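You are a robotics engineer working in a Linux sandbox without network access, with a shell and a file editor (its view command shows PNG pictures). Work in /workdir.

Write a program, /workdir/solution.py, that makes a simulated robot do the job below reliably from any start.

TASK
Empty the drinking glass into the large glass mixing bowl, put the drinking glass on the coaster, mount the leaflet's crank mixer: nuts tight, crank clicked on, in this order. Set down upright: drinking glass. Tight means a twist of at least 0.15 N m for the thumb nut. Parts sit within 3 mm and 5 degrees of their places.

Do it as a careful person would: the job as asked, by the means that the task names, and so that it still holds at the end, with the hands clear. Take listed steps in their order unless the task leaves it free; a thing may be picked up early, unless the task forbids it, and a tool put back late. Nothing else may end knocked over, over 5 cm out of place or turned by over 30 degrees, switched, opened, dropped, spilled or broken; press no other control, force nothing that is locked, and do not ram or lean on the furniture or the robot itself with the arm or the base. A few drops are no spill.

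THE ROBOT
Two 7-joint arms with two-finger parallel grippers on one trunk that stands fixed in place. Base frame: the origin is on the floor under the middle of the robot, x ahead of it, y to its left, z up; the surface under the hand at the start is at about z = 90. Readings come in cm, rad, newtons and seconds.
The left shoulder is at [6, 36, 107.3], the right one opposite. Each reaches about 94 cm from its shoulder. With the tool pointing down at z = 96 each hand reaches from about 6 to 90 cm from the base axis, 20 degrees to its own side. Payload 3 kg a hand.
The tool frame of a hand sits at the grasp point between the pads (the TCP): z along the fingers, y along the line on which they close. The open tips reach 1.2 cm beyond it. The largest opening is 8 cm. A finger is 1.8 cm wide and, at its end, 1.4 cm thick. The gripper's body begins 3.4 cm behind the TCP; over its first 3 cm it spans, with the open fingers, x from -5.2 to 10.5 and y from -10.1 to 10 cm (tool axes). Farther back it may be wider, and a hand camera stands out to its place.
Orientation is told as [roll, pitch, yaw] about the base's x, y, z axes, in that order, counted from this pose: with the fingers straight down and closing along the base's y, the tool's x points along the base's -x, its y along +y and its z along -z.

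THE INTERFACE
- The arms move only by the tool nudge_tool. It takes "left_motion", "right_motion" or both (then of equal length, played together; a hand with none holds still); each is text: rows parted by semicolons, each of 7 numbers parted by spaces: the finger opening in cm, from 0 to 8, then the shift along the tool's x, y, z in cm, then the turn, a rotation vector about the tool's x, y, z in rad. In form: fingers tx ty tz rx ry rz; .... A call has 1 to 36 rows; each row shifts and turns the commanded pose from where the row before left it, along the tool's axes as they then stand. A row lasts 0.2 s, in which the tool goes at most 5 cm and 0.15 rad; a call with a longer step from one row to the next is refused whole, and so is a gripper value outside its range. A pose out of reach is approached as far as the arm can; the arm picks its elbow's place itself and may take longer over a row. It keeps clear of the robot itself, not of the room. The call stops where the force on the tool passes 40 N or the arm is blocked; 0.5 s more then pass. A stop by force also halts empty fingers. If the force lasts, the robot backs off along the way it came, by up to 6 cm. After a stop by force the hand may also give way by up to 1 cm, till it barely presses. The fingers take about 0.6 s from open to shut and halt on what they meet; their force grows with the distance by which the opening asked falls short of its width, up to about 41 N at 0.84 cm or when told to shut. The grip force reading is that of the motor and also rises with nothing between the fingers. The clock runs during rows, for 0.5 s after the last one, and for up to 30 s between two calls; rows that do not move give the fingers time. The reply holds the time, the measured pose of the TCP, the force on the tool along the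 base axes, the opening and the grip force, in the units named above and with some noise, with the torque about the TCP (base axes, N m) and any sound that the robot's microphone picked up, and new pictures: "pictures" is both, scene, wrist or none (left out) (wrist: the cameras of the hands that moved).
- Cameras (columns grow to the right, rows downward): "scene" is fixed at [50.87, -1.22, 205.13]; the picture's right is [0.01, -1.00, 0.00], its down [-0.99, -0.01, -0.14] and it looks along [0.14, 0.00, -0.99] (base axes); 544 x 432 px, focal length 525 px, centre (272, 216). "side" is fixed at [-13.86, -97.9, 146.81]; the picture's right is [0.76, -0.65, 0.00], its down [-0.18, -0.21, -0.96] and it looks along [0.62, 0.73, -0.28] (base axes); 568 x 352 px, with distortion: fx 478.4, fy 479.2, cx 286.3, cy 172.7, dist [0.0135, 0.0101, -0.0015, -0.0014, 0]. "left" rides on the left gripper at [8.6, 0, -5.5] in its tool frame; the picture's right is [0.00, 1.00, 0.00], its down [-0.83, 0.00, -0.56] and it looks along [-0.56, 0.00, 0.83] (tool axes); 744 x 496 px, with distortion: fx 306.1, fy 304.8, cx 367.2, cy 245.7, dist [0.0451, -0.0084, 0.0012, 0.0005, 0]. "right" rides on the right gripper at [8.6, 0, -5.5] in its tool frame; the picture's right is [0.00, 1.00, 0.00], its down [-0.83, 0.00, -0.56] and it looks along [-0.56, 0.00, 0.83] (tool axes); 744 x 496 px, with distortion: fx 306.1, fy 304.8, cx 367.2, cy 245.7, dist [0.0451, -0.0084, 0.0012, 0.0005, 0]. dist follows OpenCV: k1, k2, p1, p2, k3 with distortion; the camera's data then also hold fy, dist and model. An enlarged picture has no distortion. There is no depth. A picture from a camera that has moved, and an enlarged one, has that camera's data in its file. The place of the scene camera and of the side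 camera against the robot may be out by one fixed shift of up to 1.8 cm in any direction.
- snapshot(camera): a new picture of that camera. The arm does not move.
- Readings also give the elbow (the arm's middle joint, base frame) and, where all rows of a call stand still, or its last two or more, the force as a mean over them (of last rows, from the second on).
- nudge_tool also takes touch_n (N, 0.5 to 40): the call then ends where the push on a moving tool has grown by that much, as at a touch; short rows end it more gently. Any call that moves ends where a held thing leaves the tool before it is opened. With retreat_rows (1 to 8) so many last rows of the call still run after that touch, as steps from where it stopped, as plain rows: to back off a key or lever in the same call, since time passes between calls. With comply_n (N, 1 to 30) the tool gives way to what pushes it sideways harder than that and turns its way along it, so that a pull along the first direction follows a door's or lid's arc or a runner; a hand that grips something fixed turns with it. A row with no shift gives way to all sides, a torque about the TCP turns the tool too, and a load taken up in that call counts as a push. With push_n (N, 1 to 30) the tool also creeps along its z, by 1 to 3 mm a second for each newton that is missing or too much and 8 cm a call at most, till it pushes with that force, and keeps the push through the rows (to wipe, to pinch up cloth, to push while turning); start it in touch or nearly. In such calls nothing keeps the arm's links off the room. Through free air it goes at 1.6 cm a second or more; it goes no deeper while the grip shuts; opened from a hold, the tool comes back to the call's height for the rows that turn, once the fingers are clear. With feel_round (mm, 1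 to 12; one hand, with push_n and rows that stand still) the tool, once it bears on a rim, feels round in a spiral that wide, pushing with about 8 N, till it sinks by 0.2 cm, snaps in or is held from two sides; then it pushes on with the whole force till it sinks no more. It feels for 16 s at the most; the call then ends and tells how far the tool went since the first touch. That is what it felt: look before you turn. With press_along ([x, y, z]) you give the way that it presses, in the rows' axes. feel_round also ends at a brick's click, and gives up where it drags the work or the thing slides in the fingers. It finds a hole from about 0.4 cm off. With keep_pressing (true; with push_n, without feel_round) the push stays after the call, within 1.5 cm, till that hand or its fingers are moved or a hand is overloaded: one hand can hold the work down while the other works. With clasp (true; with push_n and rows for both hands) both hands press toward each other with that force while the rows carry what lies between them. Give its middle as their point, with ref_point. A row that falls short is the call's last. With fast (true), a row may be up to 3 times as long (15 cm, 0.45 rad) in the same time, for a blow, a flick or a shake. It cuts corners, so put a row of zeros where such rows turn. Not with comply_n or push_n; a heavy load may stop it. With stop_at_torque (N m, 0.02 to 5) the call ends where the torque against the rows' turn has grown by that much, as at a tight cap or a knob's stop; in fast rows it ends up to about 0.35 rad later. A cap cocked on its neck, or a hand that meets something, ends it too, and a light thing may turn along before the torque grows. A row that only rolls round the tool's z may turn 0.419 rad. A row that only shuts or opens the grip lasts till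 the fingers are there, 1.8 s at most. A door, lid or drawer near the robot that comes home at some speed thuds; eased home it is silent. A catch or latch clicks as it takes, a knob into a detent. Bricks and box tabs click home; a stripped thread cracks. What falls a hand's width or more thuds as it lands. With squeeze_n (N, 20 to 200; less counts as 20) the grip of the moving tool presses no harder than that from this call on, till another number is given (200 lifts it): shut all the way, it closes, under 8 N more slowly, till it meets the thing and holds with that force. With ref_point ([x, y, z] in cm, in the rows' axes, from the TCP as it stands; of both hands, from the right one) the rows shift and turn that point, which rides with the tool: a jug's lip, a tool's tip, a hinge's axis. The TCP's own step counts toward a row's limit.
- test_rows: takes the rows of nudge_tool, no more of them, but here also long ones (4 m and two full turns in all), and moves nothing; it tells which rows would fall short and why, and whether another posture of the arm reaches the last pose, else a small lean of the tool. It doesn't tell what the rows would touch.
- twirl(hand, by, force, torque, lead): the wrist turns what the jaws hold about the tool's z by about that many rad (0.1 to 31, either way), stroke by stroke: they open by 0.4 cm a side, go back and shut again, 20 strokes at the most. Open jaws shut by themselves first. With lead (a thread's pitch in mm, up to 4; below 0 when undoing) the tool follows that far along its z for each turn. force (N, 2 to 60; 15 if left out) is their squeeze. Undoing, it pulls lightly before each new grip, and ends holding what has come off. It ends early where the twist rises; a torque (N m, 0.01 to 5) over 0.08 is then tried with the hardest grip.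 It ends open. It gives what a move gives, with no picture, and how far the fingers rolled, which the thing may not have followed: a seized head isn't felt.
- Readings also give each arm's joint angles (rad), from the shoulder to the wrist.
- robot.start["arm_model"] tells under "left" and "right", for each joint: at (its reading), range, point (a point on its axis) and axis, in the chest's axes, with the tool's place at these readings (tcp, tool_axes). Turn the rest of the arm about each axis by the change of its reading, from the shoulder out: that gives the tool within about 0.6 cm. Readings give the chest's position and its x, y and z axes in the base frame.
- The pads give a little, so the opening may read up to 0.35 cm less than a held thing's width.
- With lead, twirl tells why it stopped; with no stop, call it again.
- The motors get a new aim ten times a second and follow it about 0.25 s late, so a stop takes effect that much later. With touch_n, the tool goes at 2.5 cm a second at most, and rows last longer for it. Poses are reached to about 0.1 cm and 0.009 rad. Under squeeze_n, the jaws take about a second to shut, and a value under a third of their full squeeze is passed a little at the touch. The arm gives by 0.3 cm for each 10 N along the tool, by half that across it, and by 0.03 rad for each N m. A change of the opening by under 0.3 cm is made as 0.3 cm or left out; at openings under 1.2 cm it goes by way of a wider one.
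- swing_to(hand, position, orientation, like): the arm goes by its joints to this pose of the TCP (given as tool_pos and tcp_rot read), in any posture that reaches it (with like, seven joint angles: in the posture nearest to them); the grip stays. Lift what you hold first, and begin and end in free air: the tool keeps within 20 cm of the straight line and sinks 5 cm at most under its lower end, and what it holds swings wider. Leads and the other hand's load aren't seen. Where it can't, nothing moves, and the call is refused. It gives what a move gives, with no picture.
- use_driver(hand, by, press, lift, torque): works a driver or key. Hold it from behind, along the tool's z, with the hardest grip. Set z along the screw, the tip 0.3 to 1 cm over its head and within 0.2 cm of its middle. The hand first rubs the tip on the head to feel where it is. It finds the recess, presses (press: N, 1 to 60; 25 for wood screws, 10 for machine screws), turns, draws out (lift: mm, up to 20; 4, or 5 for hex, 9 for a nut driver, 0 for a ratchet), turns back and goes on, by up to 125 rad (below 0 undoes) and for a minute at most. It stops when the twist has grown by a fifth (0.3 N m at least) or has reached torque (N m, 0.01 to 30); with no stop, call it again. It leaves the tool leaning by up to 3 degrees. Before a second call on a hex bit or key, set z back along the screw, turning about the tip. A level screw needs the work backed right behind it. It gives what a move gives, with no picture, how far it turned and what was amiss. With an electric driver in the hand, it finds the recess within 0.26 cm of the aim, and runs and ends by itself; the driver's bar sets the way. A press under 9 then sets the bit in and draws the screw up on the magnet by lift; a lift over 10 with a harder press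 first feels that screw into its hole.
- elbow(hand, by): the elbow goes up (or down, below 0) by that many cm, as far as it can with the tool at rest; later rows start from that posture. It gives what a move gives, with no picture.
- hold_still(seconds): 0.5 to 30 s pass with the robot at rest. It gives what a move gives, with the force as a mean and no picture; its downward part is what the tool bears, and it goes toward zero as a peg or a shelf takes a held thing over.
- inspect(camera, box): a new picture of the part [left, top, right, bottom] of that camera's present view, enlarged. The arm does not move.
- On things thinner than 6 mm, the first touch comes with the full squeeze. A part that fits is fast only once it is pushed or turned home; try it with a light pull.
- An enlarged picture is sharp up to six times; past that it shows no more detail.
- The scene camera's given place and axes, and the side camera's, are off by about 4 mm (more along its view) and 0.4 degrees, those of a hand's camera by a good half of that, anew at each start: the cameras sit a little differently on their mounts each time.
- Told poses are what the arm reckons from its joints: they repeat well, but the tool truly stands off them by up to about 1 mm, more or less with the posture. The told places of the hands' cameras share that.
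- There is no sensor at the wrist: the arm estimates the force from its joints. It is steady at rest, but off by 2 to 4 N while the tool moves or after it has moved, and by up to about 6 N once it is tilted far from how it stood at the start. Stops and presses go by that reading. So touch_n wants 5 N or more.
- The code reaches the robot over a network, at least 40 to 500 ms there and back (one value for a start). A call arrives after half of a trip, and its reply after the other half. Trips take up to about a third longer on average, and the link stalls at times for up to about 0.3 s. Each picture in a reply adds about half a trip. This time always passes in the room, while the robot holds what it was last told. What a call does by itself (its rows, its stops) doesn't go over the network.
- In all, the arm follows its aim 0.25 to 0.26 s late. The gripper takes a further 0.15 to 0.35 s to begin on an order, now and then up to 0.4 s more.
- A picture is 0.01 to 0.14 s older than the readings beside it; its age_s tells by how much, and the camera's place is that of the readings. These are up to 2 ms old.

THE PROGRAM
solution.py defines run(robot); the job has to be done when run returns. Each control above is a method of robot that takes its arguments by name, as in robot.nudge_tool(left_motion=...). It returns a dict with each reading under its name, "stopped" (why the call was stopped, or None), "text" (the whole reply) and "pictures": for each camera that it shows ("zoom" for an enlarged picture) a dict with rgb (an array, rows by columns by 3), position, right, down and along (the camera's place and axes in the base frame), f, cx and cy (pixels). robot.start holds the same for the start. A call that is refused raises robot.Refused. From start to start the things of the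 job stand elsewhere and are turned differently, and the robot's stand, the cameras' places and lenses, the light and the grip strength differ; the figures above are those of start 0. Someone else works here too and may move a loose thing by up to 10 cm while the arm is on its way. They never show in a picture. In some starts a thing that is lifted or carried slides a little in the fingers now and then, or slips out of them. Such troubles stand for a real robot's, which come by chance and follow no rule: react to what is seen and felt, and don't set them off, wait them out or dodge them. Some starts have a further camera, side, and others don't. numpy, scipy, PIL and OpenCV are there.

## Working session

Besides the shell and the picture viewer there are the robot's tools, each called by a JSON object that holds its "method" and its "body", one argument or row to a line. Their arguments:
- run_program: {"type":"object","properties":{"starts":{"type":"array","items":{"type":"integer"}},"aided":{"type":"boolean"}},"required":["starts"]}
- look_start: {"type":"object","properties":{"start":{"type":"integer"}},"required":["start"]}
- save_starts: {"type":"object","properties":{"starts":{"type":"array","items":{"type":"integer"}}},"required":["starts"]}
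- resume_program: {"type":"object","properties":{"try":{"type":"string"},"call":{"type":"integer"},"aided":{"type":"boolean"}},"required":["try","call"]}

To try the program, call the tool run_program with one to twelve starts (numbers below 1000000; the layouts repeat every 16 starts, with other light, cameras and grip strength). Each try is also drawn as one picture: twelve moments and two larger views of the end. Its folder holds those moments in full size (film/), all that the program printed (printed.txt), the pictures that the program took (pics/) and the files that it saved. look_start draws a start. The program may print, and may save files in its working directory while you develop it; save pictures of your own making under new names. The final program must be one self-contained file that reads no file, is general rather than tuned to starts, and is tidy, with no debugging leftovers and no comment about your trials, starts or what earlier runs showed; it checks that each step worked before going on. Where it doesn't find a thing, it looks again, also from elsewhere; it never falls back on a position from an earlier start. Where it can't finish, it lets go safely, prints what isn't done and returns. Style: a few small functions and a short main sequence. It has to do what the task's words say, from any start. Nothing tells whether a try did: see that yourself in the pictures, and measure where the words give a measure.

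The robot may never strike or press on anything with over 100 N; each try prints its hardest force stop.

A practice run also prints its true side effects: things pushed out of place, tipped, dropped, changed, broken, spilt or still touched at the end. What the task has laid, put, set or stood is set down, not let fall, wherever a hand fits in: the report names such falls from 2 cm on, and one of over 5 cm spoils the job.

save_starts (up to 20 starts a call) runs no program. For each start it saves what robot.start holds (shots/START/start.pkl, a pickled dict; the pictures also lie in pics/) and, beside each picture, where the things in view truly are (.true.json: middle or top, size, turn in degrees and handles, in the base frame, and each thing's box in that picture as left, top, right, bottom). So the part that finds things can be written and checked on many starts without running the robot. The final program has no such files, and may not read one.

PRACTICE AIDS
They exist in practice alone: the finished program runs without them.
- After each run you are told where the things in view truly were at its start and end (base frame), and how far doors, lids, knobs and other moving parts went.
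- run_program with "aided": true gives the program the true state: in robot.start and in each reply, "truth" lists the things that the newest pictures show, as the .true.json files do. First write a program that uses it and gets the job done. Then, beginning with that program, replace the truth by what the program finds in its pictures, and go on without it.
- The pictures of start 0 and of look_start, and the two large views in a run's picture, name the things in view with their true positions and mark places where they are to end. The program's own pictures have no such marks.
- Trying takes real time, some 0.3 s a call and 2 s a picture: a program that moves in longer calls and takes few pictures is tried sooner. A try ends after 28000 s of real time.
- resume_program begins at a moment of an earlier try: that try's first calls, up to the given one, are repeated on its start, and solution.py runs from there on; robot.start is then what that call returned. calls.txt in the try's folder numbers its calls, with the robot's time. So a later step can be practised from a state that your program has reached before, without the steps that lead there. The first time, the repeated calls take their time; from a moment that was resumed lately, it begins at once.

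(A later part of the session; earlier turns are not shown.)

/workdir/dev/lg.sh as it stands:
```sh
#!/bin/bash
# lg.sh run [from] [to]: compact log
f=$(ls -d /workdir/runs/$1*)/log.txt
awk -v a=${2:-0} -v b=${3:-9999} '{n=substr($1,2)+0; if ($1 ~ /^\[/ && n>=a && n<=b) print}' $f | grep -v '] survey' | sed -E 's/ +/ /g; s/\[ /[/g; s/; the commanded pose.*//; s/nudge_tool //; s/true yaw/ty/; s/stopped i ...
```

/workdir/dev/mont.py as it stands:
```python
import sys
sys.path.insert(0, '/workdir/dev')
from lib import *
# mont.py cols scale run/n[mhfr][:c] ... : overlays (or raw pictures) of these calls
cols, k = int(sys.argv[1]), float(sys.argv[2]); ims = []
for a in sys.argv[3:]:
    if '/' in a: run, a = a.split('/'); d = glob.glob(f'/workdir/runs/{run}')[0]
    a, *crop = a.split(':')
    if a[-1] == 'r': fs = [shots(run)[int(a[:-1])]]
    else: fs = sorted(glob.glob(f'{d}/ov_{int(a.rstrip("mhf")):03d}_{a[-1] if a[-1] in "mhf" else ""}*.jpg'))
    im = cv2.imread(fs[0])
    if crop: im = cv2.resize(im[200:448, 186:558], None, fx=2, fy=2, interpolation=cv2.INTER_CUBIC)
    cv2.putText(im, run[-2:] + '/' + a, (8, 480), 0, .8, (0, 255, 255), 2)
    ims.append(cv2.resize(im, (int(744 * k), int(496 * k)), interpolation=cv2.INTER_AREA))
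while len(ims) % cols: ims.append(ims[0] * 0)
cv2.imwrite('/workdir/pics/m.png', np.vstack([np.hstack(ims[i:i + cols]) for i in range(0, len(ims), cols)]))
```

View /workdir/pics/m.png

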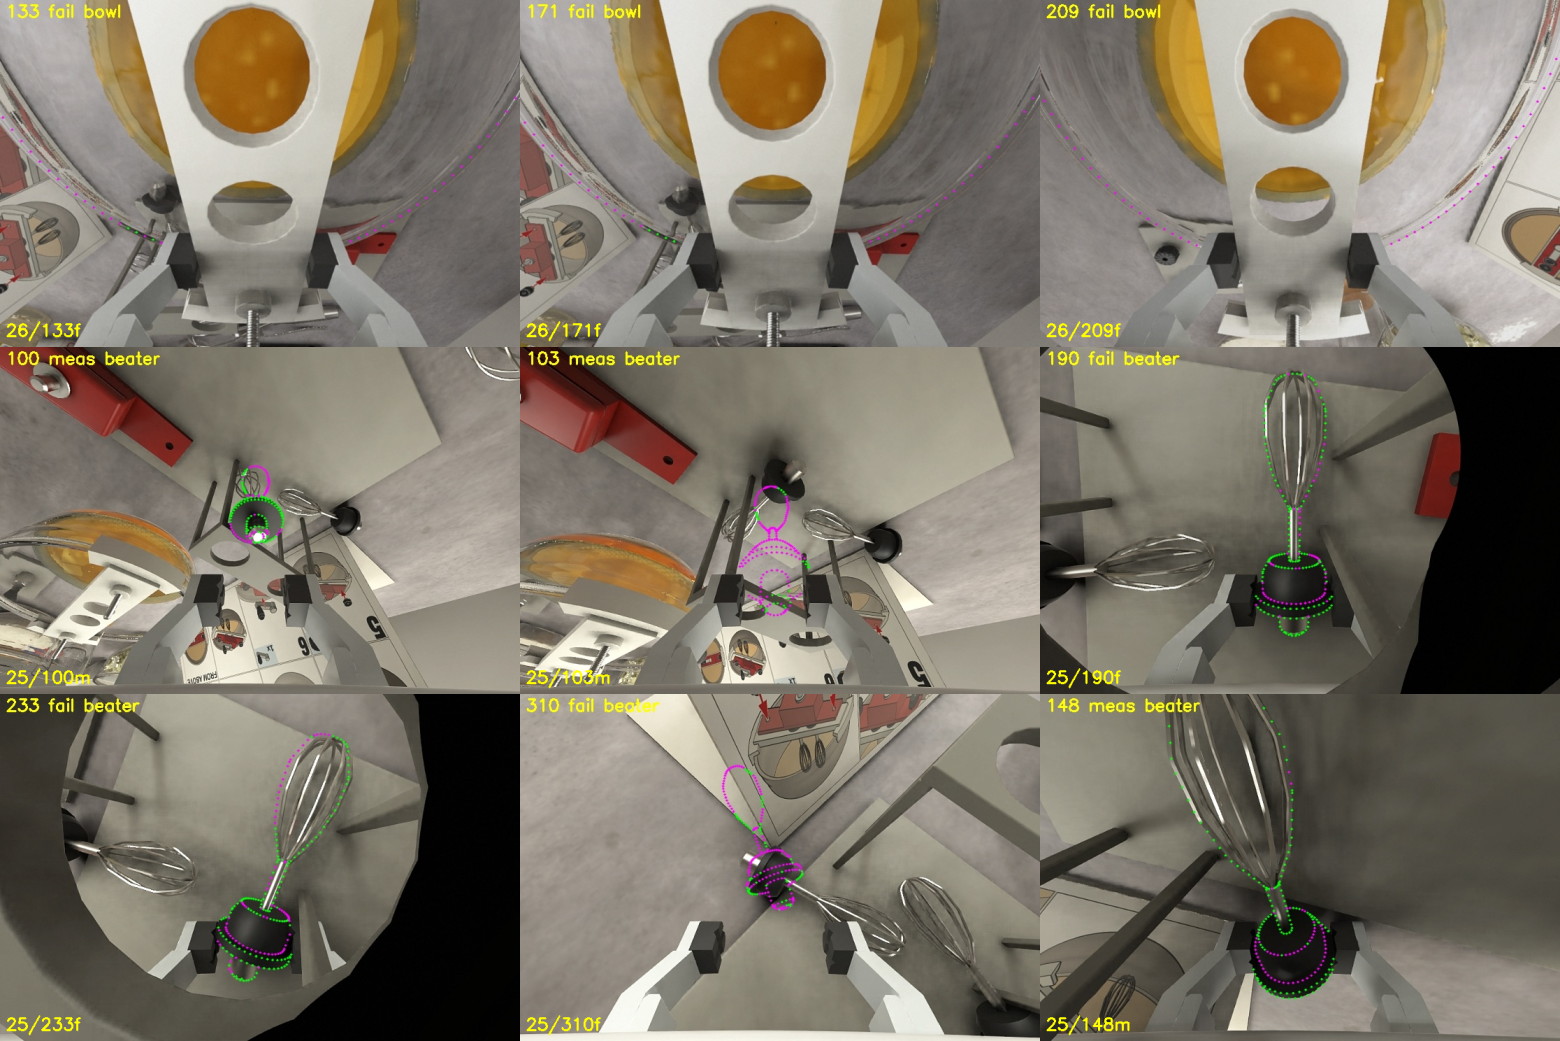

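```bash
cd /workdir && W=150 dev/lg.sh 021_start18 | grep -v "  held\|stroke\|TOUCH\|planned\|   at \| at \[.*lean" | sed -E 's/ at \[[^]]*\] yaw/ yaw/' | sed -n 1,200p
```

```text
[0] ==== step 0 pour clock 0 real 0
[32] approach glass right w 7.8 use 2 [70.78 -23.06 98. ] lean 0 yaw -0 None
[35] meas glass [0.5] n1 moved 0.12 yaw -0.0 tilt 0.0 ERR [0.1 -0.08 0. ] ty -80.0 tilt 0
[38] meas glass [0.55] n2 moved 0.02 yaw -0.0 tilt 0.0 ERR [0.1 -0.08 0. ] ty -80.0 tilt 0
[41] meas glass [0.62] n1 moved 0.08 yaw -0.0 tilt 0.0 ERR [0.03 -0.02 -0. ] ty -80.0 tilt 0
[41] closed 7.62 32.2
[43] held glass [0.5, 0.54, 0.56] 0.56 slid 0.04 w 7.62 yaw -0.0 tilt 0.0 ERR [0.07 -0.02 -0.05] ty -80.0 tilt 0
[46] held glass [0.27, 0.27, 0.37] 0.37 slid 0.23 w 7.62 yaw 175.5 tilt 1.8 ERR [0.06 -0.02 0.05] ty 96.0 tilt 0
[46] meas bowl [0.22] n1 moved 0.20 yaw 0.0 tilt 0.0 ERR [0.03 -0.02 -0.05] ty -90.0 tilt 0
[50] ==== step 1 mount glass clock 121.8 real 250
[52] lower glass on coaster [74.82 -36.87 98.55] lean 1 yaw 179
[54] held glass [0.44, 0.45, 0.48] 0.48 slid 0.00 w 7.62 yaw 179.2 tilt 0.2 ERR [-0. -0.05 -0.02] ty 100.0 tilt 2
[54] meas coaster [0.51] n1 moved 0.34 yaw -0.9 tilt 0.0 ERR [-0.05 -0.16 0. ] ty -96.0 tilt 0
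[59] held glass [0.44, 0.45, 0.46] 0.46 slid 0.00 w 7.62 yaw 179.3 tilt 0.4 ERR [-0.02 -0.06 -0.02] ty 100.0 tilt 2
[59] lowered True off [0.07 -0.01 0.08] dist 0.12 q [-0.05 0.49 0.06 1.6 -0.06 1.05 -3.1 ]
[62] meas glass [0.46] n1 moved 0.58 yaw 179.1 tilt 0.0 ERR [-0.1 -0.21 0. ] ty 114.0 tilt 0
[62] put done
[62] ==== step 2 mount bridge clock 140.7 real 298
[67] meas bowl [0.38] n1 moved 0.18 yaw 0.0 tilt 0.0 ERR [0.15 -0.15 -0.05] ty -90.0 tilt 0
[70] approach bridge left w 4.8 use 2 [63.85 26.31 93. ] lean 0 yaw -0 None
[73] meas bridge [0.79] n1 moved 0.10 yaw -0.1 tilt 0.0 ERR [-0.01 -0.03 0. ] ty 0.0 tilt 0
[76] meas bridge [0.82] n2 moved 0.06 yaw -0.1 tilt 0.0 ERR [-0.02 -0.03 0. ] ty 0.0 tilt 0
[79] meas bridge [0.87] n1 moved 0.05 yaw -0.1 tilt 0.0 ERR [-0.02 -0.04 0. ] ty 0.0 tilt 0
[79] closed 4.77 31.6
[81] held bridge [0.76, 0.77, 0.77] 0.77 slid 0.04 w 4.77 yaw -0.2 tilt 0.1 ERR [-0.07 -0.02 -0.02] ty 0.0 tilt 0
[83] lower bridge on bowl [70.13 -5.1 101.32] lean 0 yaw -90
[85] held bridge [0.34, 0.77, 0.79] 0.79 slid 0.53 w 4.77 yaw -89.8 tilt 0.3 ERR [0.01 0.11 -0.08] ty -90.0 tilt 0
[85] meas bowl [0.23] n1 moved 0.20 yaw 0.0 tilt 0.0 ERR [0.15 -0.15 -0.05] ty -90.0 tilt 0
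[87] held bridge [0.79, 0.78, 0.79] 0.79 slid 0.04 w 4.77 yaw -90.3 tilt 0.2 ERR [-0.04 0.02 -0.03] ty -90.0 tilt 0
[87] meas bowl [0.25] n2 moved 0.22 yaw 0.0 tilt 0.0 ERR [0.15 -0.15 -0.05] ty -90.0 tilt 0
[92] held bridge [0.77, 0.77, 0.79] 0.79 slid 0.04 w 4.77 yaw -89.9 tilt 0.1 ERR [0. 0.08 -0.04] ty -90.0 tilt 0
[92] lowered True off [0.06 0.13 0.01] dist 0.15 q [0.54 0.78 0.05 1.04 -0.04 1.32 -0.98]
[95] meas bridge [0.73] n1 moved 0.18 yaw -90.1 tilt 0.0 ERR [-0.03 0.1 -0.05] ty -90.0 tilt 0
[95] put done
[95] ==== step 3 mount beater clock 201.3 real 341
[98] approach beater left w 1.4 use 2 [73.78 14.57 103.01] lean 2 yaw 15 None
[101] meas beater [0.54] n1 moved 0.28 yaw -0.4 tilt 3.6 ERR [0.08 -0.04 -0.06] ty -90.0 tilt 0
[104] meas beater [0.56] n2 moved 0.14 yaw -0.4 tilt 4.3 ERR [0.14 -0.03 -0.07] ty -90.0 tilt 0
[107] meas beater [0.53] n1 moved 0.13 yaw -0.4 tilt 4.2 ERR [0.03 -0.03 -0.09] ty -90.0 tilt 0
[107] closed 1.26 31.8
[109] held beater [0.39, 0.52, 0.62] 0.62 slid 0.42 w 1.26 yaw -0.4 tilt 0.7 ERR [0.06 0.01 -0.06] ty -90.0 tilt 0
[111] lower beater on bridge [69.88 -3.07 103.23] lean 4 yaw 15
[113] held beater [0.58, 0.58, 0.61] 0.61 slid 0.00 w 1.26 yaw 0.4 tilt 0.2 ERR [-0.03 0.06 -0.01] ty -89.0 tilt 1
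[113] meas bridge [0.73] n1 moved 0.06 yaw -90.0 tilt 0.0 ERR [-0.04 -0.01 -0.05] ty -90.0 tilt 0
[119] held beater [0.62, 0.62, 0.65] 0.65 slid 0.00 w 1.26 yaw 0.0 tilt 0.2 ERR [0.05 0.09 0.02] ty -90.0 tilt 1
[119] meas bridge [0.73] n1 moved 0.05 yaw -90.0 tilt 0.0 ERR [-0. -0.02 -0.05] ty -90.0 tilt 0
[124] held beater [0.53, 0.54, 0.61] 0.61 slid 0.34 w 1.26 yaw 0.3 tilt 1.1 ERR [0.26 0. -0.03] ty -89.0 tilt 1
[124] lowered True off [0.21 0.01 -0.08] dist 0.38 q [0.5 0.67 0.09 1.21 -0.11 1.22 0.87]
[127] meas beater [0.69] n1 moved 0.23 yaw -0.0 tilt 0.8 ERR [0.04 0.01 -0.01] ty -89.0 tilt 0
[127] put done
[127] ==== step 4 mount beater 2 clock 262.5 real 422
[132] approach beater left w 1.8 use 1 [85.35 21.33 94.2 ] lean 21 yaw -88 None
[135] meas beater [0.47] n1 moved 0.26 yaw -8.5 tilt 89.8 ERR [-0.01 -0.04 0.04] ty 79.0 tilt 92
[138] meas beater [0.67] n2 moved 0.38 yaw 168.8 tilt 92.2 ERR [-0.03 0.07 -0.08] ty 79.0 tilt 92
[141] meas beater [0.35] n1 moved 0.28 yaw 169.2 tilt 91.1 ERR [0.09 0.82 -0.11] ty 93.0 tilt 93
[141] closed 1.7 31.6
[142] left {} [85.08, 24.55, 96.32] F [1.6, -0.2, 0.3] op 0.0 ['r 4: the held thing left the tool
[142] TROUBLE in go the left arm fell short: r 4: the held thing left the tool
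[142] PRINT the left arm fell short: r 4: the held thing left the tool
[142] LETGO
[175] approach beater left w 1.8 use 1 [85.34 22.7 94.05] lean 21 yaw -79 None
[179] meas beater [0.68] n1 moved 0.23 yaw -177.7 tilt 95.4 ERR [-0.04 0.07 0. ] ty 93.0 tilt 95
[182] meas beater [0.7] n2 moved 0.09 yaw -177.7 tilt 95.3 ERR [-0.01 0.02 -0.04] ty 93.0 tilt 95
[185] meas beater [0.63] n1 moved 1.06 yaw -178.2 tilt 94.5 ERR [-0.08 -0. -0.11] ty 101.0 tilt 94
[185] closed 1.7 32.1
[187] held beater [0.65, 0.64, 0.67] 0.67 slid 0.01 w 1.7 yaw -179.6 tilt 94.8 ERR [-0.05 -0.03 -0.05] ty 101.0 tilt 94
[191] lower beater on table [42.09 20.89 94.08] lean 22 yaw -91
[193] held beater [0.34, 0.51, 0.66] 0.66 slid 0.66 w 1.66 yaw 1.0 tilt 81.9 ERR [0.04 -0.01 -0.1 ] ty 91.0 tilt 82
[195] held beater [0.64, 0.64, 0.64] 0.64 slid 0.01 w 1.66 yaw -4.3 tilt 84.9 ERR [0.02 -0.03 -0.1 ] ty 89.0 tilt 85
[200] held beater [0.6, 0.6, 0.61] 0.61 slid 0.01 w 1.7 yaw 0.8 tilt 85.0 ERR [-0.04 -0.01 -0.16] ty 89.0 tilt 86
[200] lowered True off [0.03 -0.01 -0.21] dist 0.22 q [0.57 -0.28 -0.24 2.79 0.54 0.55 -1.73]
[203] meas beater [0.62] n1 moved 0.63 yaw 0.0 tilt 84.5 ERR [0.08 0.35 0.1 ] ty 90.0 tilt 86
[203] put done
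[206] approach beater left w 1.4 use 2 [44.76 19.51 92.46] lean 44 yaw 1 None
[209] meas beater [0.33] n1 moved 0.18 yaw 0.0 tilt 84.3 ERR [0.1 0.2 0.08] ty 90.0 tilt 86
[212] meas beater [0.38] n2 moved 0.07 yaw 0.0 tilt 84.3 ERR [0.06 0.19 0.02] ty 90.0 tilt 86
[215] meas beater [0.63] n1 moved 0.18 yaw -0.2 tilt 85.7 ERR [0.05 -0.03 -0.01] ty 91.0 tilt 86
[215] closed 1.26 31.8
[217] held beater [0.71, 0.72, 0.74] 0.74 slid 0.02 w 1.26 yaw -0.3 tilt 85.6 ERR [0.06 0.03 0.02] ty 91.0 tilt 86
[219] lower beater on bridge [69.94 -7.55 103.43] lean 41 yaw 45
[221] held beater [0.55, 0.67, 0.7] 0.7 slid 0.10 w 1.26 yaw 45.1 tilt 0.2 ERR [0.01 0.05 -0.05] ty 146.0 tilt 1
[221] meas bridge [0.77] n1 moved 0.09 yaw -89.9 tilt 0.0 ERR [0. -0.09 -0.05] ty -90.0 tilt 0
[227] held beater [0.66, 0.67, 0.69] 0.69 slid 0.03 w 1.26 yaw 45.2 tilt 0.2 ERR [-0.01 0.06 -0.1 ] ty 146.0 tilt 0
[227] meas bridge [0.69] n1 moved 0.25 yaw -89.2 tilt 0.0 ERR [-0.06 -0.01 -0.05] ty -90.0 tilt 0
[232] held beater [0.59, 0.6, 0.61] 0.61 slid 0.01 w 1.26 yaw 45.7 tilt 0.3 ERR [0.03 0.04 -0.01] ty 147.0 tilt 0
[232] lowered True off [0.05 -0.03 -0.06] dist 0.10 q [0.6 0.82 0.28 1.06 -0.94 1.41 1.81]
[235] meas beater [0.58] n1 moved 0.19 yaw 45.8 tilt 0.6 ERR [0.08 -0.04 -0.04] ty 147.0 tilt 0
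[235] put done
[235] ==== step 5 slide_back clock 446.0 real 745
[235] ==== step 6 mount gearbox clock 446.0 real 745
[238] approach gearbox right w 1 use 2 [58.63 13.21 95.5 ] lean 0 yaw -4 None
[241] meas gearbox [0.71] n1 moved 0.16 yaw 10.8 tilt 0.0 ERR [0.17 -0.12 0.05] ty -169.0 tilt 0
[244] meas gearbox [0.71] n2 moved 0.05 yaw 10.9 tilt 0.0 ERR [0.16 -0.12 0.05] ty -169.0 tilt 0
[247] meas gearbox [0.68] n1 moved 0.15 yaw 10.5 tilt 0.0 ERR [0.16 -0.15 -0.05] ty -169.0 tilt 0
[247] closed 0.93 32.7
[248] right {} [58.69, 13.2, 100.87] F [0.4, 1.9, 0.3] op 0.0 ['r 4: the held thing left the tool
[248] TROUBLE in go the right arm fell short: r 4: the held thing left the tool
[248] PRINT the right arm fell short: r 4: the held thing left the tool
[248] LETGO
[282] approach gearbox right w 1 use 2 [58.59 13.22 95.5 ] lean 0 yaw -4 None
[285] meas gearbox [0.7] n1 moved 0.22 yaw 11.0 tilt 0.0 ERR [0.17 -0.09 0.05] ty -169.0 tilt 0
[288] meas gearbox [0.7] n2 moved 0.05 yaw 11.0 tilt 0.0 ERR [0.16 -0.08 0.05] ty -169.0 tilt 0
[291] meas gearbox [0.66] n1 moved 0.20 yaw 10.5 tilt 0.0 ERR [0.13 -0.16 -0.05] ty -169.0 tilt 0
[291] closed 0.93 32.0
[293] held gearbox [0.58, 0.68, 0.65] 0.68 slid 0.24 w 0.93 yaw 10.5 tilt 0.0 ERR [0.07 -0.13 -0.05] ty -169.0 tilt 0
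[295] lower gearbox on bridge [70.07 -5.04 106.99] lean 0 yaw 76
[297] held gearbox [0.64, 0.65, 0.65] 0.65 slid 0.04 w 0.93 yaw 90.9 tilt 0.2 ERR [0.03 0.04 0.03] ty -88.0 tilt 0
[299] held gearbox [0.55, 0.59, 0.65] 0.65 slid 0.31 w 0.93 yaw 91.5 tilt 1.4 ERR [-0.07 0.08 -0.08] ty -88.0 tilt 0
[301] held gearbox [0.63, 0.64, 0.66] 0.66 slid 0.05 w 0.93 yaw 90.9 tilt 0.1 ERR [-0.05 0.13 0.02] ty -89.0 tilt 1
[301] meas bridge [0.72] n3 moved 0.22 yaw -90.1 tilt 0.0 ERR [-0.03 0. -0.05] ty -90.0 tilt 0
[306] held gearbox [0.59, 0.6, 0.59] 0.6 slid 0.02 w 0.93 yaw 89.5 tilt 0.2 ERR [-0.01 0.15 -0.02] ty -90.0 tilt 0
[306] lowered True off [0.02 0.04 -0.1 ] dist 0.16 q [0.43 0.54 0.01 1.31 0.01 1.29 -0.86]
[309] meas gearbox [0.74] n1 moved 0.12 yaw 89.6 tilt 0.0 ERR [0. 0.03 0.08] ty -90.0 tilt 0
[309] put done
[309] ==== step 7 mount nut clock 570.8 real 945
[312] approach nut right w 2.65 use 2 [53.89 -33.16 92.25] lean 0 yaw 0 None
[315] meas nut [0.71] n1 moved 0.17 yaw 0.2 tilt 0.0 ERR [0.07 -0.04 0. ] ty -90.0 tilt 0
[318] meas nut [0.73] n2 moved 0.02 yaw 0.2 tilt 0.0 ERR [0.07 -0.04 0. ] ty -90.0 tilt 0
[321] meas nut [0.6] n1 moved 0.02 yaw 0.2 tilt 0.0 ERR [0.09 -0.09 0. ] ty -90.0 tilt 0
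[321] closed 2.63 32.0
[323] held nut [0.79, 0.79, 0.79] 0.79 slid 0.01 w 2.63 yaw 0.3 tilt 0.1 ERR [0.06 0. -0.02] ty -90.0 tilt 0
[325] lower nut on bridge [70.15 -13.29 104.5 ] lean 0 yaw 0
[327] held nut [0.6, 0.62, 0.7] 0.7 slid 0.14 w 2.63 yaw -0.5 tilt 0.1 ERR [0.07 -0.03 -0.08] ty -91.0 tilt 0
[329] held nut [0.56, 0.61, 0.71] 0.71 slid 0.12 w 2.63 yaw 0.1 tilt 0.3 ERR [0.03 -0.04 -0.09] ty -90.0 tilt 0
[331] held nut [0.72, 0.72, 0.72] 0.72 slid 0.00 w 2.63 yaw 0.0 tilt 0.3 ERR [0.13 -0.05 -0.05] ty -90.0 tilt 1
[331] meas bridge [0.78] n3 moved 0.12 yaw -90.0 tilt 0.0 ERR [0.05 -0.06 0.05] ty -90.0 tilt 0
[336] held nut [0.71, 0.74, 0.74] 0.74 slid 0.06 w 2.63 yaw -0.0 tilt 0.1 ERR [0.04 -0.04 0. ] ty -90.0 tilt 0
[336] lowered True off [-0. 0.02 -0.03] dist 0.04 q [0.28 0.44 0.07 1.53 -0.02 1.18 0.35]
[339] meas nut [0.7] n1 moved 0.01 yaw 0.0 tilt 0.0 ERR [0.05 -0.07 0.03] ty -90.0 tilt 0
[339] put done
[339] ==== step 8 screw clock 618.1 real 1030
[342] approach gearbox left w 4.8 use 1 [70.25 2.34 101.73] lean 25 yaw -90 None
[345] meas gearbox [0.61] n1 moved 0.18 yaw 89.6 tilt 0.0 ERR [-0.05 0.1 0.08] ty -90.0 tilt 0
[348] meas gearbox [0.61] n2 moved 0.03 yaw 89.5 tilt 0.0 ERR [-0.05 0.1 0.08] ty -90.0 tilt 0
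[351] meas gearbox [0.59] n1 moved 0.37 yaw 88.4 tilt 0.0 ERR [-0.23 0.14 0.08] ty -90.0 tilt 0
[351] closed 4.77 32.2
[352] approach nut right w 2.65 use 2 [69.73 -13.26 104.48] lean 0 yaw -2 None
[355] meas nut [0.27] n1 moved 0.06 yaw -1.6 tilt 0.0 ERR [-0.5 -0.01 0.03] ty -91.0 tilt 0
[358] meas nut [0.28] n2 moved 0.02 yaw -1.6 tilt 0.0 ERR [-0.51 -0.04 0.03] ty -91.0 tilt 0
[362] right {} [69.81, -13.56, 104.48] F [4.9, -2.3, 1.3] op 2.63 [[-0.14, 0.23, 0.01]]
[366] right {} [69.77, -13.15, 104.39] F [1.3, 2.6, 0.3] op 2.59 ['r 10: TORQUE
[370] right {} [69.83, -13.36, 104.34] F [-0.6, -4.3, 1.2] op 2.63 [[0.01, -0.04, -0.11]]
[374] right {} [69.72, -13.18, 104.32] F [-2.1, 1.6, 0.4] op 2.59 [[-0.11, 0.27, -0.1]]
[378] right {} [69.76, -13.16, 104.24] F [-2.3, -1.1, 1.2] op 2.63 [[-0.01, 0.38, -0.07]]
[382] right {} [69.69, -13.21, 104.17] F [-1.9, 0.8, 0.1] op 2.59 [[0.1, 0.21, -0.07]]
[386] right {} [69.72, -13.2, 104.13] F [-1.5, -0.5, 0.0] op 2.55 [[0.02, 0.2, -0.13]]
[390] right {} [69.7, -13.22, 104.04] F [-3.5, 1.8, 0.0] op 2.59 [[-0.2, 0.13, -0.11]]
[394] right {} [69.77, -13.31, 103.94] F [0.0, -0.2, 0.4] op 2.63 ['r 12: TORQUE
[398] right {} [69.77, -13.23, 103.96] F [-0.9, 3.7, 0.3] op 2.63 [[0.06, -0.1, -0.03]]
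[402] right {} [69.77, -13.28, 103.95] F [0.5, 1.5, 0.3] op 2.55 ['r 5: TORQUE
[406] right {} [69.72, -13.25, 104.01] F [0.3, 1.6, 0.1] op 2.63 ['r 4: TORQUE
[415] meas gearbox [0.62] n2 moved 0.15 yaw 88.1 tilt 0.0 ERR [0.03 -0.08 0.08] ty -92.0 tilt 0
[415] nuts [((102.48), np.True_), ((90.8), False)] height 0.45 [[53.7, -26.0, 91.6], [69.8, -13.2, 103.2]]
[415] ==== step 9 mount nut 2 clock 784.5 real 1354
[420] approach nut right w 2.65 use 2 [53.89 -26.16 92.25] lean 0 yaw -0 None
[423] meas nut [0.73] n1 moved 0.14 yaw -0.3 tilt 0.0 ERR [0.09 -0.07 0. ] ty -90.0 tilt 0
[426] meas nut [0.78] n2 moved 0.03 yaw -0.3 tilt 0.0 ERR [0.1 -0.06 0. ] ty -90.0 tilt 0
[429] meas nut [0.7] n1 moved 0.03 yaw -0.3 tilt 0.0 ERR [0.08 -0.02 0. ] ty -90.0 tilt 0
[429] closed 2.63 31.3
[431] held nut [0.78, 0.79, 0.79] 0.79 slid 0.01 w 2.63 yaw -0.3 tilt 0.0 ERR [0.14 -0.01 -0.01] ty -90.0 tilt 0
[433] lower nut on bridge [70.23 3.18 104.43] lean 0 yaw -2
[435] held nut [0.74, 0.75, 0.76] 0.76 slid 0.01 w 2.63 yaw -1.6 tilt 0.3 ERR [0.06 0.04 -0.09] ty -91.0 tilt 0
[437] held nut [0.73, 0.74, 0.75] 0.75 slid 0.01 w 2.63 yaw -2.1 tilt 0.2 ERR [0.09 -0.02 0.01] ty -92.0 tilt 0
[439] held nut [0.61, 0.62, 0.75] 0.75 slid 0.15 w 2.63 yaw -2.2 tilt 0.5 ERR [0.07 -0.06 -0.01] ty -92.0 tilt 0
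[439] meas bridge [0.72] n3 moved 0.18 yaw -91.6 tilt 0.0 ERR [0.14 0.01 0.05] ty -92.0 tilt 0
[444] held nut [0.47, 0.48, 0.71] 0.71 slid 0.16 w 2.63 yaw -1.5 tilt 0.1 ERR [0.06 -0.01 0.03] ty -91.0 tilt 0
[444] lowered True off [-0.01 -0.22 -0. ] dist 0.22 q [0.42 0.72 0.2 1.09 -0.14 1.33 0.63]
[447] meas nut [0.68] n1 moved 0.24 yaw -1.6 tilt 0.0 ERR [0.09 -0.03 0.03] ty -91.0 tilt 0
[447] put done
[447] ==== step 10 screw clock 838.3 real 1449
[448] approach gearbox right w 4.8 use 1 [69.93 -12.49 101.73] lean 25 yaw 88 None
[451] meas gearbox [0.58] n1 moved 0.36 yaw 87.7 tilt 0.0 ERR [-0.08 0.01 0.08] ty -92.0 tilt 0
[454] meas gearbox [0.57] n2 moved 0.03 yaw 87.7 tilt 0.0 ERR [-0.08 -0.02 0.08] ty -92.0 tilt 0
[457] meas gearbox [0.45] n1 moved 0.34 yaw 86.2 tilt 0.0 ERR [0.06 -0.14 0.08] ty -93.0 tilt 0
[457] closed 4.77 31.9
[458] approach nut left w 2.65 use 2 [70.5 2.94 104.48] lean 0 yaw -4 None
[461] meas nut [0.71] n1 moved 0.27 yaw -3.8 tilt 0.0 ERR [-0.05 0.04 0.03] ty -92.0 tilt 0
[464] meas nut [0.76] n2 moved 0.01 yaw -3.8 tilt 0.0 ERR [-0.05 0.04 0.03] ty -92.0 tilt 0
[468] left {} [70.25, 3.04, 104.45] F [0.6, 2.2, 2.0] op 2.63 [[0.09, 0.08, -0.12]]
[472] left {} [70.27, 3.01, 104.36] F [1.6, 1.3, 1.5] op 2.59 [[-0.05, 0.17, -0.02]]
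[476] left {} [70.23, 3.03, 104.29] F [2.5, 1.3, 0.8] op 2.63 [[0.07, 0.21, -0.08]]
[480] left {} [70.24, 3.02, 104.23] F [2.1, 1.5, -0.4] op 2.63 [[0.05, 0.07, -0.09]]
[484] left {} [70.21, 3.03, 104.14] F [1.3, 1.5, 0.1] op 2.63 [[0.07, -0.01, 0.02]]
[488] left {} [70.26, 3.12, 104.1] F [-0.4, 2.2, 1.3] op 2.59 ['r 9: TORQUE
[492] left {} [70.28, 3.07, 104.05] F [2.2, 0.0, 0.2] op 2.59 [[0.12, 0.22, -0.01]]
[496] left {} [70.24, 3.07, 104.02] F [0.0, -1.6, 1.3] op 2.59 [[0.07, 0.0, -0.04]]
[500] left {} [70.25, 3.05, 103.94] F [0.1, -0.2, 1.1] op 2.55 [[0.22, -0.15, 0.15]]
[504] left {} [70.32, 3.09, 103.94] F [0.8, -0.1, -0.4] op 2.55 ['r 4: TORQUE
[508] left {} [70.33, 3.09, 103.91] F [0.4, 1.0, 0.2] op 2.59 ['r 3: TORQUE
[517] meas gearbox [0.58] n2 moved 0.30 yaw 87.0 tilt 0.0 ERR [-0.05 -0.02 0.08] ty -93.0 tilt 0
[517] nuts [((102.48), np.True_), ((102.43), np.True_)] height 0.37 [[70.3, 3.0, 103.2], [69.6, -13.4, 103.2]]
[517] ==== step 11 centre clock 986.9 real 1728
[523] meas bowl [0.34] n1 moved 0.04 yaw 0.0 tilt 0.0 ERR [0.14 -0.08 -0.05] ty -91.0 tilt 0
[523] meas gearbox [0.55] n1 moved 0.26 yaw 87.3 tilt 0.0 ERR [0.02 -0.27 0.08] ty -93.0 tilt 0
[524] approach gearbox right w 4 use 2 [69.92 -5.37 104.13] lean 0 yaw 87 None
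[527] meas gearbox [0.66] n1 moved 0.28 yaw 87.2 tilt 0.0 ERR [-0.11 -0.04 0.08] ty -93.0 tilt 0
[530] meas gearbox [0.67] n2 moved 0.09 yaw 87.2 tilt 0.0 ERR [-0.11 -0.01 0.08] ty -93.0 tilt 0
[533] meas gearbox [0.62] n1 moved 0.16 yaw 87.2 tilt 0.0 ERR [-0.12 0.01 0.08] ty -93.0 tilt 0
[533] closed 4.03 31.0
[540] meas bowl [0.33] n1 moved 0.03 yaw 0.0 tilt 0.0 ERR [0.15 -0.08 -0.05] ty -91.0 tilt 0
```

```bash
cd /workdir && W=140 dev/lg.sh 021_start18 540 | grep -v "  held\|stroke\|TOUCH\|planned\|   at \| at \[.*lean" | sed -E 's/ at \[[^]]*\] yaw/ yaw/' | tail -32; echo; W=140 dev/lg.sh 021_start23 120 260| grep -v "  held\|stroke\|TOUCH\|planned\|   at \| at \[.*lean" | sed -E 's/ at \[[^]]*\] yaw/ yaw/'; grep -h "meas bowl" runs/019*/log.txt runs/021*/log.txt | awk '{print $4}' | tr -d '\n'; OMP_NUM_THREADS=1 python dev/mont.py 3 0.7 021_start18/355m 358m 351m 141m 209m 212m
```

```text
[550] meas crank [0.61] n2 moved 0.06 yaw -169.8 tilt 82.2 ERR [0.07 -0.3 0.03] ty -170.0 tilt 81
[553] meas crank [0.54] n1 moved 0.12 yaw -170.4 tilt 82.2 ERR [0.08 -0.24 0.02] ty -170.0 tilt 81
[553] closed 2.29 32.1
[555] held crank [0.63, 0.63, 0.65] 0.65 slid 0.00 w 2.29 yaw -170.4 tilt 82.1 ERR [0.06 -0.27 -0.1 ] ty -170.0 til
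[558] lower crank on table [40.19 -0.59 93.83] lean 67 yaw -89
[560] held crank [0.49, 0.5, 0.67] 0.67 slid 0.19 w 2.29 yaw 179.0 tilt 1.5 ERR [0.07 -0.17 -0.17] ty 179.0 tilt 1
[565] held crank [0.61, 0.61, 0.63] 0.63 slid 0.01 w 2.29 yaw -179.8 tilt 0.3 ERR [0.08 -0.19 -0.25] ty -180.0 tilt 1
[565] lowered True off [-0.01 0.01 -0.14] dist 0.17 q [0.13 0.05 0.46 2.58 1.86 0.89 0.51]
[568] meas crank [0.57] n1 moved 0.17 yaw -179.8 tilt 1.0 ERR [0.02 -0.27 -0.07] ty -180.0 tilt 0
[568] put done
[571] approach crank right w 2.2 use 2 [45.76 -0.05 91.39] lean 1 yaw 0 None
[574] meas crank [0.57] n1 moved 0.22 yaw 179.9 tilt 1.0 ERR [0.07 -0.09 -0.05] ty -180.0 tilt 0
[577] meas crank [0.62] n2 moved 0.03 yaw 180.0 tilt 0.8 ERR [0.07 -0.08 -0.05] ty -180.0 tilt 0
[580] meas crank [0.67] n1 moved 0.08 yaw -179.2 tilt 0.5 ERR [0.03 -0.05 -0.05] ty -179.0 tilt 0
[580] closed 2.15 32.3
[582] held crank [0.73, 0.74, 0.75] 0.75 slid 0.01 w 2.15 yaw -179.2 tilt 0.5 ERR [0.05 -0.01 -0.07] ty -179.0 tilt 1
[584] lower crank on gearbox [70.07 -5.13 107.63] lean 1 yaw 89
[586] held crank [0.53, 0.55, 0.61] 0.61 slid 0.12 w 2.15 yaw -90.4 tilt 0.1 ERR [-0.13 -0.04 -0.11] ty -90.0 tilt 0
[588] held crank [0.5, 0.56, 0.62] 0.62 slid 0.10 w 2.15 yaw -89.8 tilt 0.1 ERR [-0.07 -0. -0.01] ty -89.0 tilt 0
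[590] held crank [0.32, 0.63, 0.66] 0.66 slid 0.24 w 2.15 yaw -90.0 tilt 0.2 ERR [-0.06 -0.19 -0.02] ty -90.0 tilt 0
[590] meas gearbox [0.68] n3 moved 0.37 yaw 89.7 tilt 0.0 ERR [-0.09 0.04 0.08] ty -90.0 tilt 0
[592] held crank [0.51, 0.62, 0.66] 0.66 slid 0.19 w 2.15 yaw -90.3 tilt 0.2 ERR [-0.09 -0.09 -0.01] ty -90.0 tilt 0
[592] meas gearbox [0.67] n4 moved 0.07 yaw 89.7 tilt 0.0 ERR [-0.09 0.03 0.08] ty -90.0 tilt 0
[597] held crank [0.6, 0.62, 0.64] 0.64 slid 0.01 w 2.15 yaw -90.2 tilt 0.1 ERR [-0.12 -0.14 0. ] ty -90.0 tilt 0
[597] lowered True off [-0.03 -0.03 0.27] dist 0.28 q [0.08 0.6 0.54 1.27 -0.3 1.36 -0.95]
[598] right {'push_n': 20} [69.99, -4.79, 106.84] F [-0.7, -1.1, 18.8] op 2.15 []
[599] right {'push_n': 30} [69.98, -4.8, 106.72] F [-2.7, -3.0, 28.3] op 2.15 ['heard: snap']
[600] right {'push_n': 5} [69.99, -4.8, 106.72] F [-0.2, -0.4, 4.3] op 2.15 []
[602] put done
[602] ==== step 13 withdraw clock 1140.0 real 2023
[602] LETGO
[605] end clock 1146.5 real 2034

[122] held beater [0.58, 0.58, 0.62] 0.62 slid 0.00 w 1.28 yaw -0.2 tilt 0.3 ERR [0.07 0.07 0.08] ty -90.0 tilt 0
[122] lowered True off [0.06 0.03 0.03] dist 0.10 q [1.21 0.64 -0.84 1.48 0.49 1.24 0.3 ]
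[125] meas beater [0.63] n1 moved 0.20 yaw -0.1 tilt 0.7 ERR [0.11 0.11 0.02] ty -90.0 tilt 0
[125] put done
[125] ==== step 4 mount beater 2 clock 244.7 real 407
[129] swing left
[133] meas bowl [0.43] n1 moved 0.06 yaw -0.0 tilt 0.0 ERR [0.17 -0.03 -0.05] ty 2.0 tilt 0
[134] approach bowl right w 0.5 use 2 [54.15 -9.37 99.6 ] lean 8 yaw -60 None
[137] meas bowl [0.33] n1 moved 0.06 yaw -0.0 tilt 0.0 ERR [0.17 -0.03 -0.05] ty 2.0 tilt 0
[140] meas bowl [0.37] n2 moved 0.24 yaw -0.0 tilt 0.0 ERR [0.17 -0.03 -0.05] ty 2.0 tilt 0
[143] dragged [-8.69 -2.33 0. ] [-8.75 -2.3 -0. ] w 0.42 [8.6, 1.2, 1.1]
[143] LETGO
[146] PRINT no hand can get at the beater
[146] LETGO
[181] approach beater left w 3.7 use 1 [78.89 -4.71 92.07] lean 15 yaw -78 None
[184] meas beater [0.7] n1 moved 0.36 yaw -88.5 tilt 86.4 ERR [0.02 0.01 -0.07] ty 1.0 tilt 86
[187] meas beater [0.7] n2 moved 0.09 yaw -88.6 tilt 86.2 ERR [0.05 0.05 -0.05] ty 1.0 tilt 86
[190] meas beater [0.65] n1 moved 0.07 yaw -88.6 tilt 86.1 ERR [-0.03 0.09 0.04] ty 0.0 tilt 86
[190] closed 3.63 32.2
[192] held beater [0.66, 0.67, 0.69] 0.69 slid 0.02 w 3.63 yaw -90.5 tilt 86.2 ERR [-0.02 0.03 -0.08] ty 0.0 tilt 86
[195] lower beater on table [35.04 -23.81 92.29] lean 19 yaw -79
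[197] held beater [0.66, 0.65, 0.66] 0.66 slid 0.01 w 3.63 yaw -86.2 tilt 84.8 ERR [-0.01 0.11 0.04] ty 1.0 tilt 85
[202] held beater [0.61, 0.61, 0.64] 0.64 slid 0.02 w 3.63 yaw -91.2 tilt 84.6 ERR [0.01 0.08 -0.07] ty 0.0 tilt 86
[202] lowered True off [0.02 -0.09 -0.19] dist 0.24 q [0.99 0.43 0.13 2. 0.14 0.4 -0.41]
[205] meas beater [0.67] n1 moved 0.62 yaw -90.1 tilt 85.6 ERR [0.05 0.08 -0.04] ty 0.0 tilt 86
[205] put done
[208] approach beater right w 1.4 use 2 [35.56 -25.57 92.27] lean 21 yaw 91 None
[211] meas beater [0.78] n1 moved 0.17 yaw -90.7 tilt 86.9 ERR [0.05 0.05 -0.01] ty 0.0 tilt 86
[214] meas beater [0.83] n2 moved 0.09 yaw -90.4 tilt 86.5 ERR [0.06 0.02 -0.05] ty 0.0 tilt 86
[217] meas beater [0.77] n1 moved 0.09 yaw -90.6 tilt 86.7 ERR [0.1 0.03 -0.05] ty 1.0 tilt 87
[217] closed 1.25 32.8
[219] held beater [0.75, 0.77, 0.76] 0.77 slid 0.01 w 1.25 yaw -90.6 tilt 86.7 ERR [0.03 0.03 -0.02] ty 1.0 tilt 87
[221] lower beater on bridge [54.88 -8.4 103.24] lean 65 yaw -180
[223] held beater [0.56, 0.57, 0.7] 0.7 slid 0.20 w 1.25 yaw 0.1 tilt 0.4 ERR [0.12 -0.02 0.02] ty 75.0 tilt 0
[223] meas bridge [0.7] n1 moved 0.24 yaw 90.7 tilt 0.0 ERR [0.02 -0.06 -0.05] ty 91.0 tilt 0
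[229] held beater [0.67, 0.68, 0.7] 0.7 slid 0.01 w 1.25 yaw 0.6 tilt 0.2 ERR [0.04 -0.07 -0.06] ty 76.0 tilt 0
[229] meas bridge [0.74] n1 moved 0.07 yaw 90.8 tilt 0.0 ERR [-0.01 -0.02 -0.05] ty 91.0 tilt 0
[234] held beater [0.71, 0.71, 0.71] 0.71 slid 0.01 w 1.25 yaw 0.5 tilt 0.4 ERR [0.03 -0.07 -0.01] ty 76.0 tilt 0
[234] lowered True off [-0.01 0.02 -0.06] dist 0.08 q [1.72 -0.13 -1.11 2.44 -2.05 0.69 -0.82]
[237] meas beater [0.71] n1 moved 0.11 yaw 0.8 tilt 0.2 ERR [-0.07 -0.05 0.07] ty 76.0 tilt 0
[237] put done
[237] ==== step 5 slide_back clock 433.3 real 803
[241] meas bowl [0.41] n1 moved 0.07 yaw -0.0 tilt 0.0 ERR [0.08 -0.18 -0.05] ty 2.0 tilt 0
[245] swing right
[246] approach bowl left w 0.5 use 2 [64.6 -0.64 99.6 ] lean 8 yaw -60 None
[249] meas bowl [0.53] n1 moved 0.17 yaw -0.0 tilt 0.0 ERR [0.08 -0.18 -0.05] ty 2.0 tilt 0
[252] meas bowl [0.49] n2 moved 0.17 yaw -0.0 tilt 0.0 ERR [0.08 -0.18 -0.05] ty 2.0 tilt 0
[255] dragged [8.75 2.3 -0. ] [8.65 2.26 -0. ] w 0.42 [-7.3, -2.3, -0.7]
[255] LETGO
[258] ==== step 6 mount gearbox clock 481.5 real 899
[0.29][0.93][0.35][0.21][0.92][0.23][0.23][0.93][0.21][0.91][0.92][0.24][0.35][0.26][0.22][0.38][0.23][0.25][0.34][0.33][0.24][0.39][0.3][0.43][0.33][0.37][0.41][0.53][0.49][0.39][0.37][0.22][0.93][0.27][0.23][0.41][0.44][0.39][0.38]
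```

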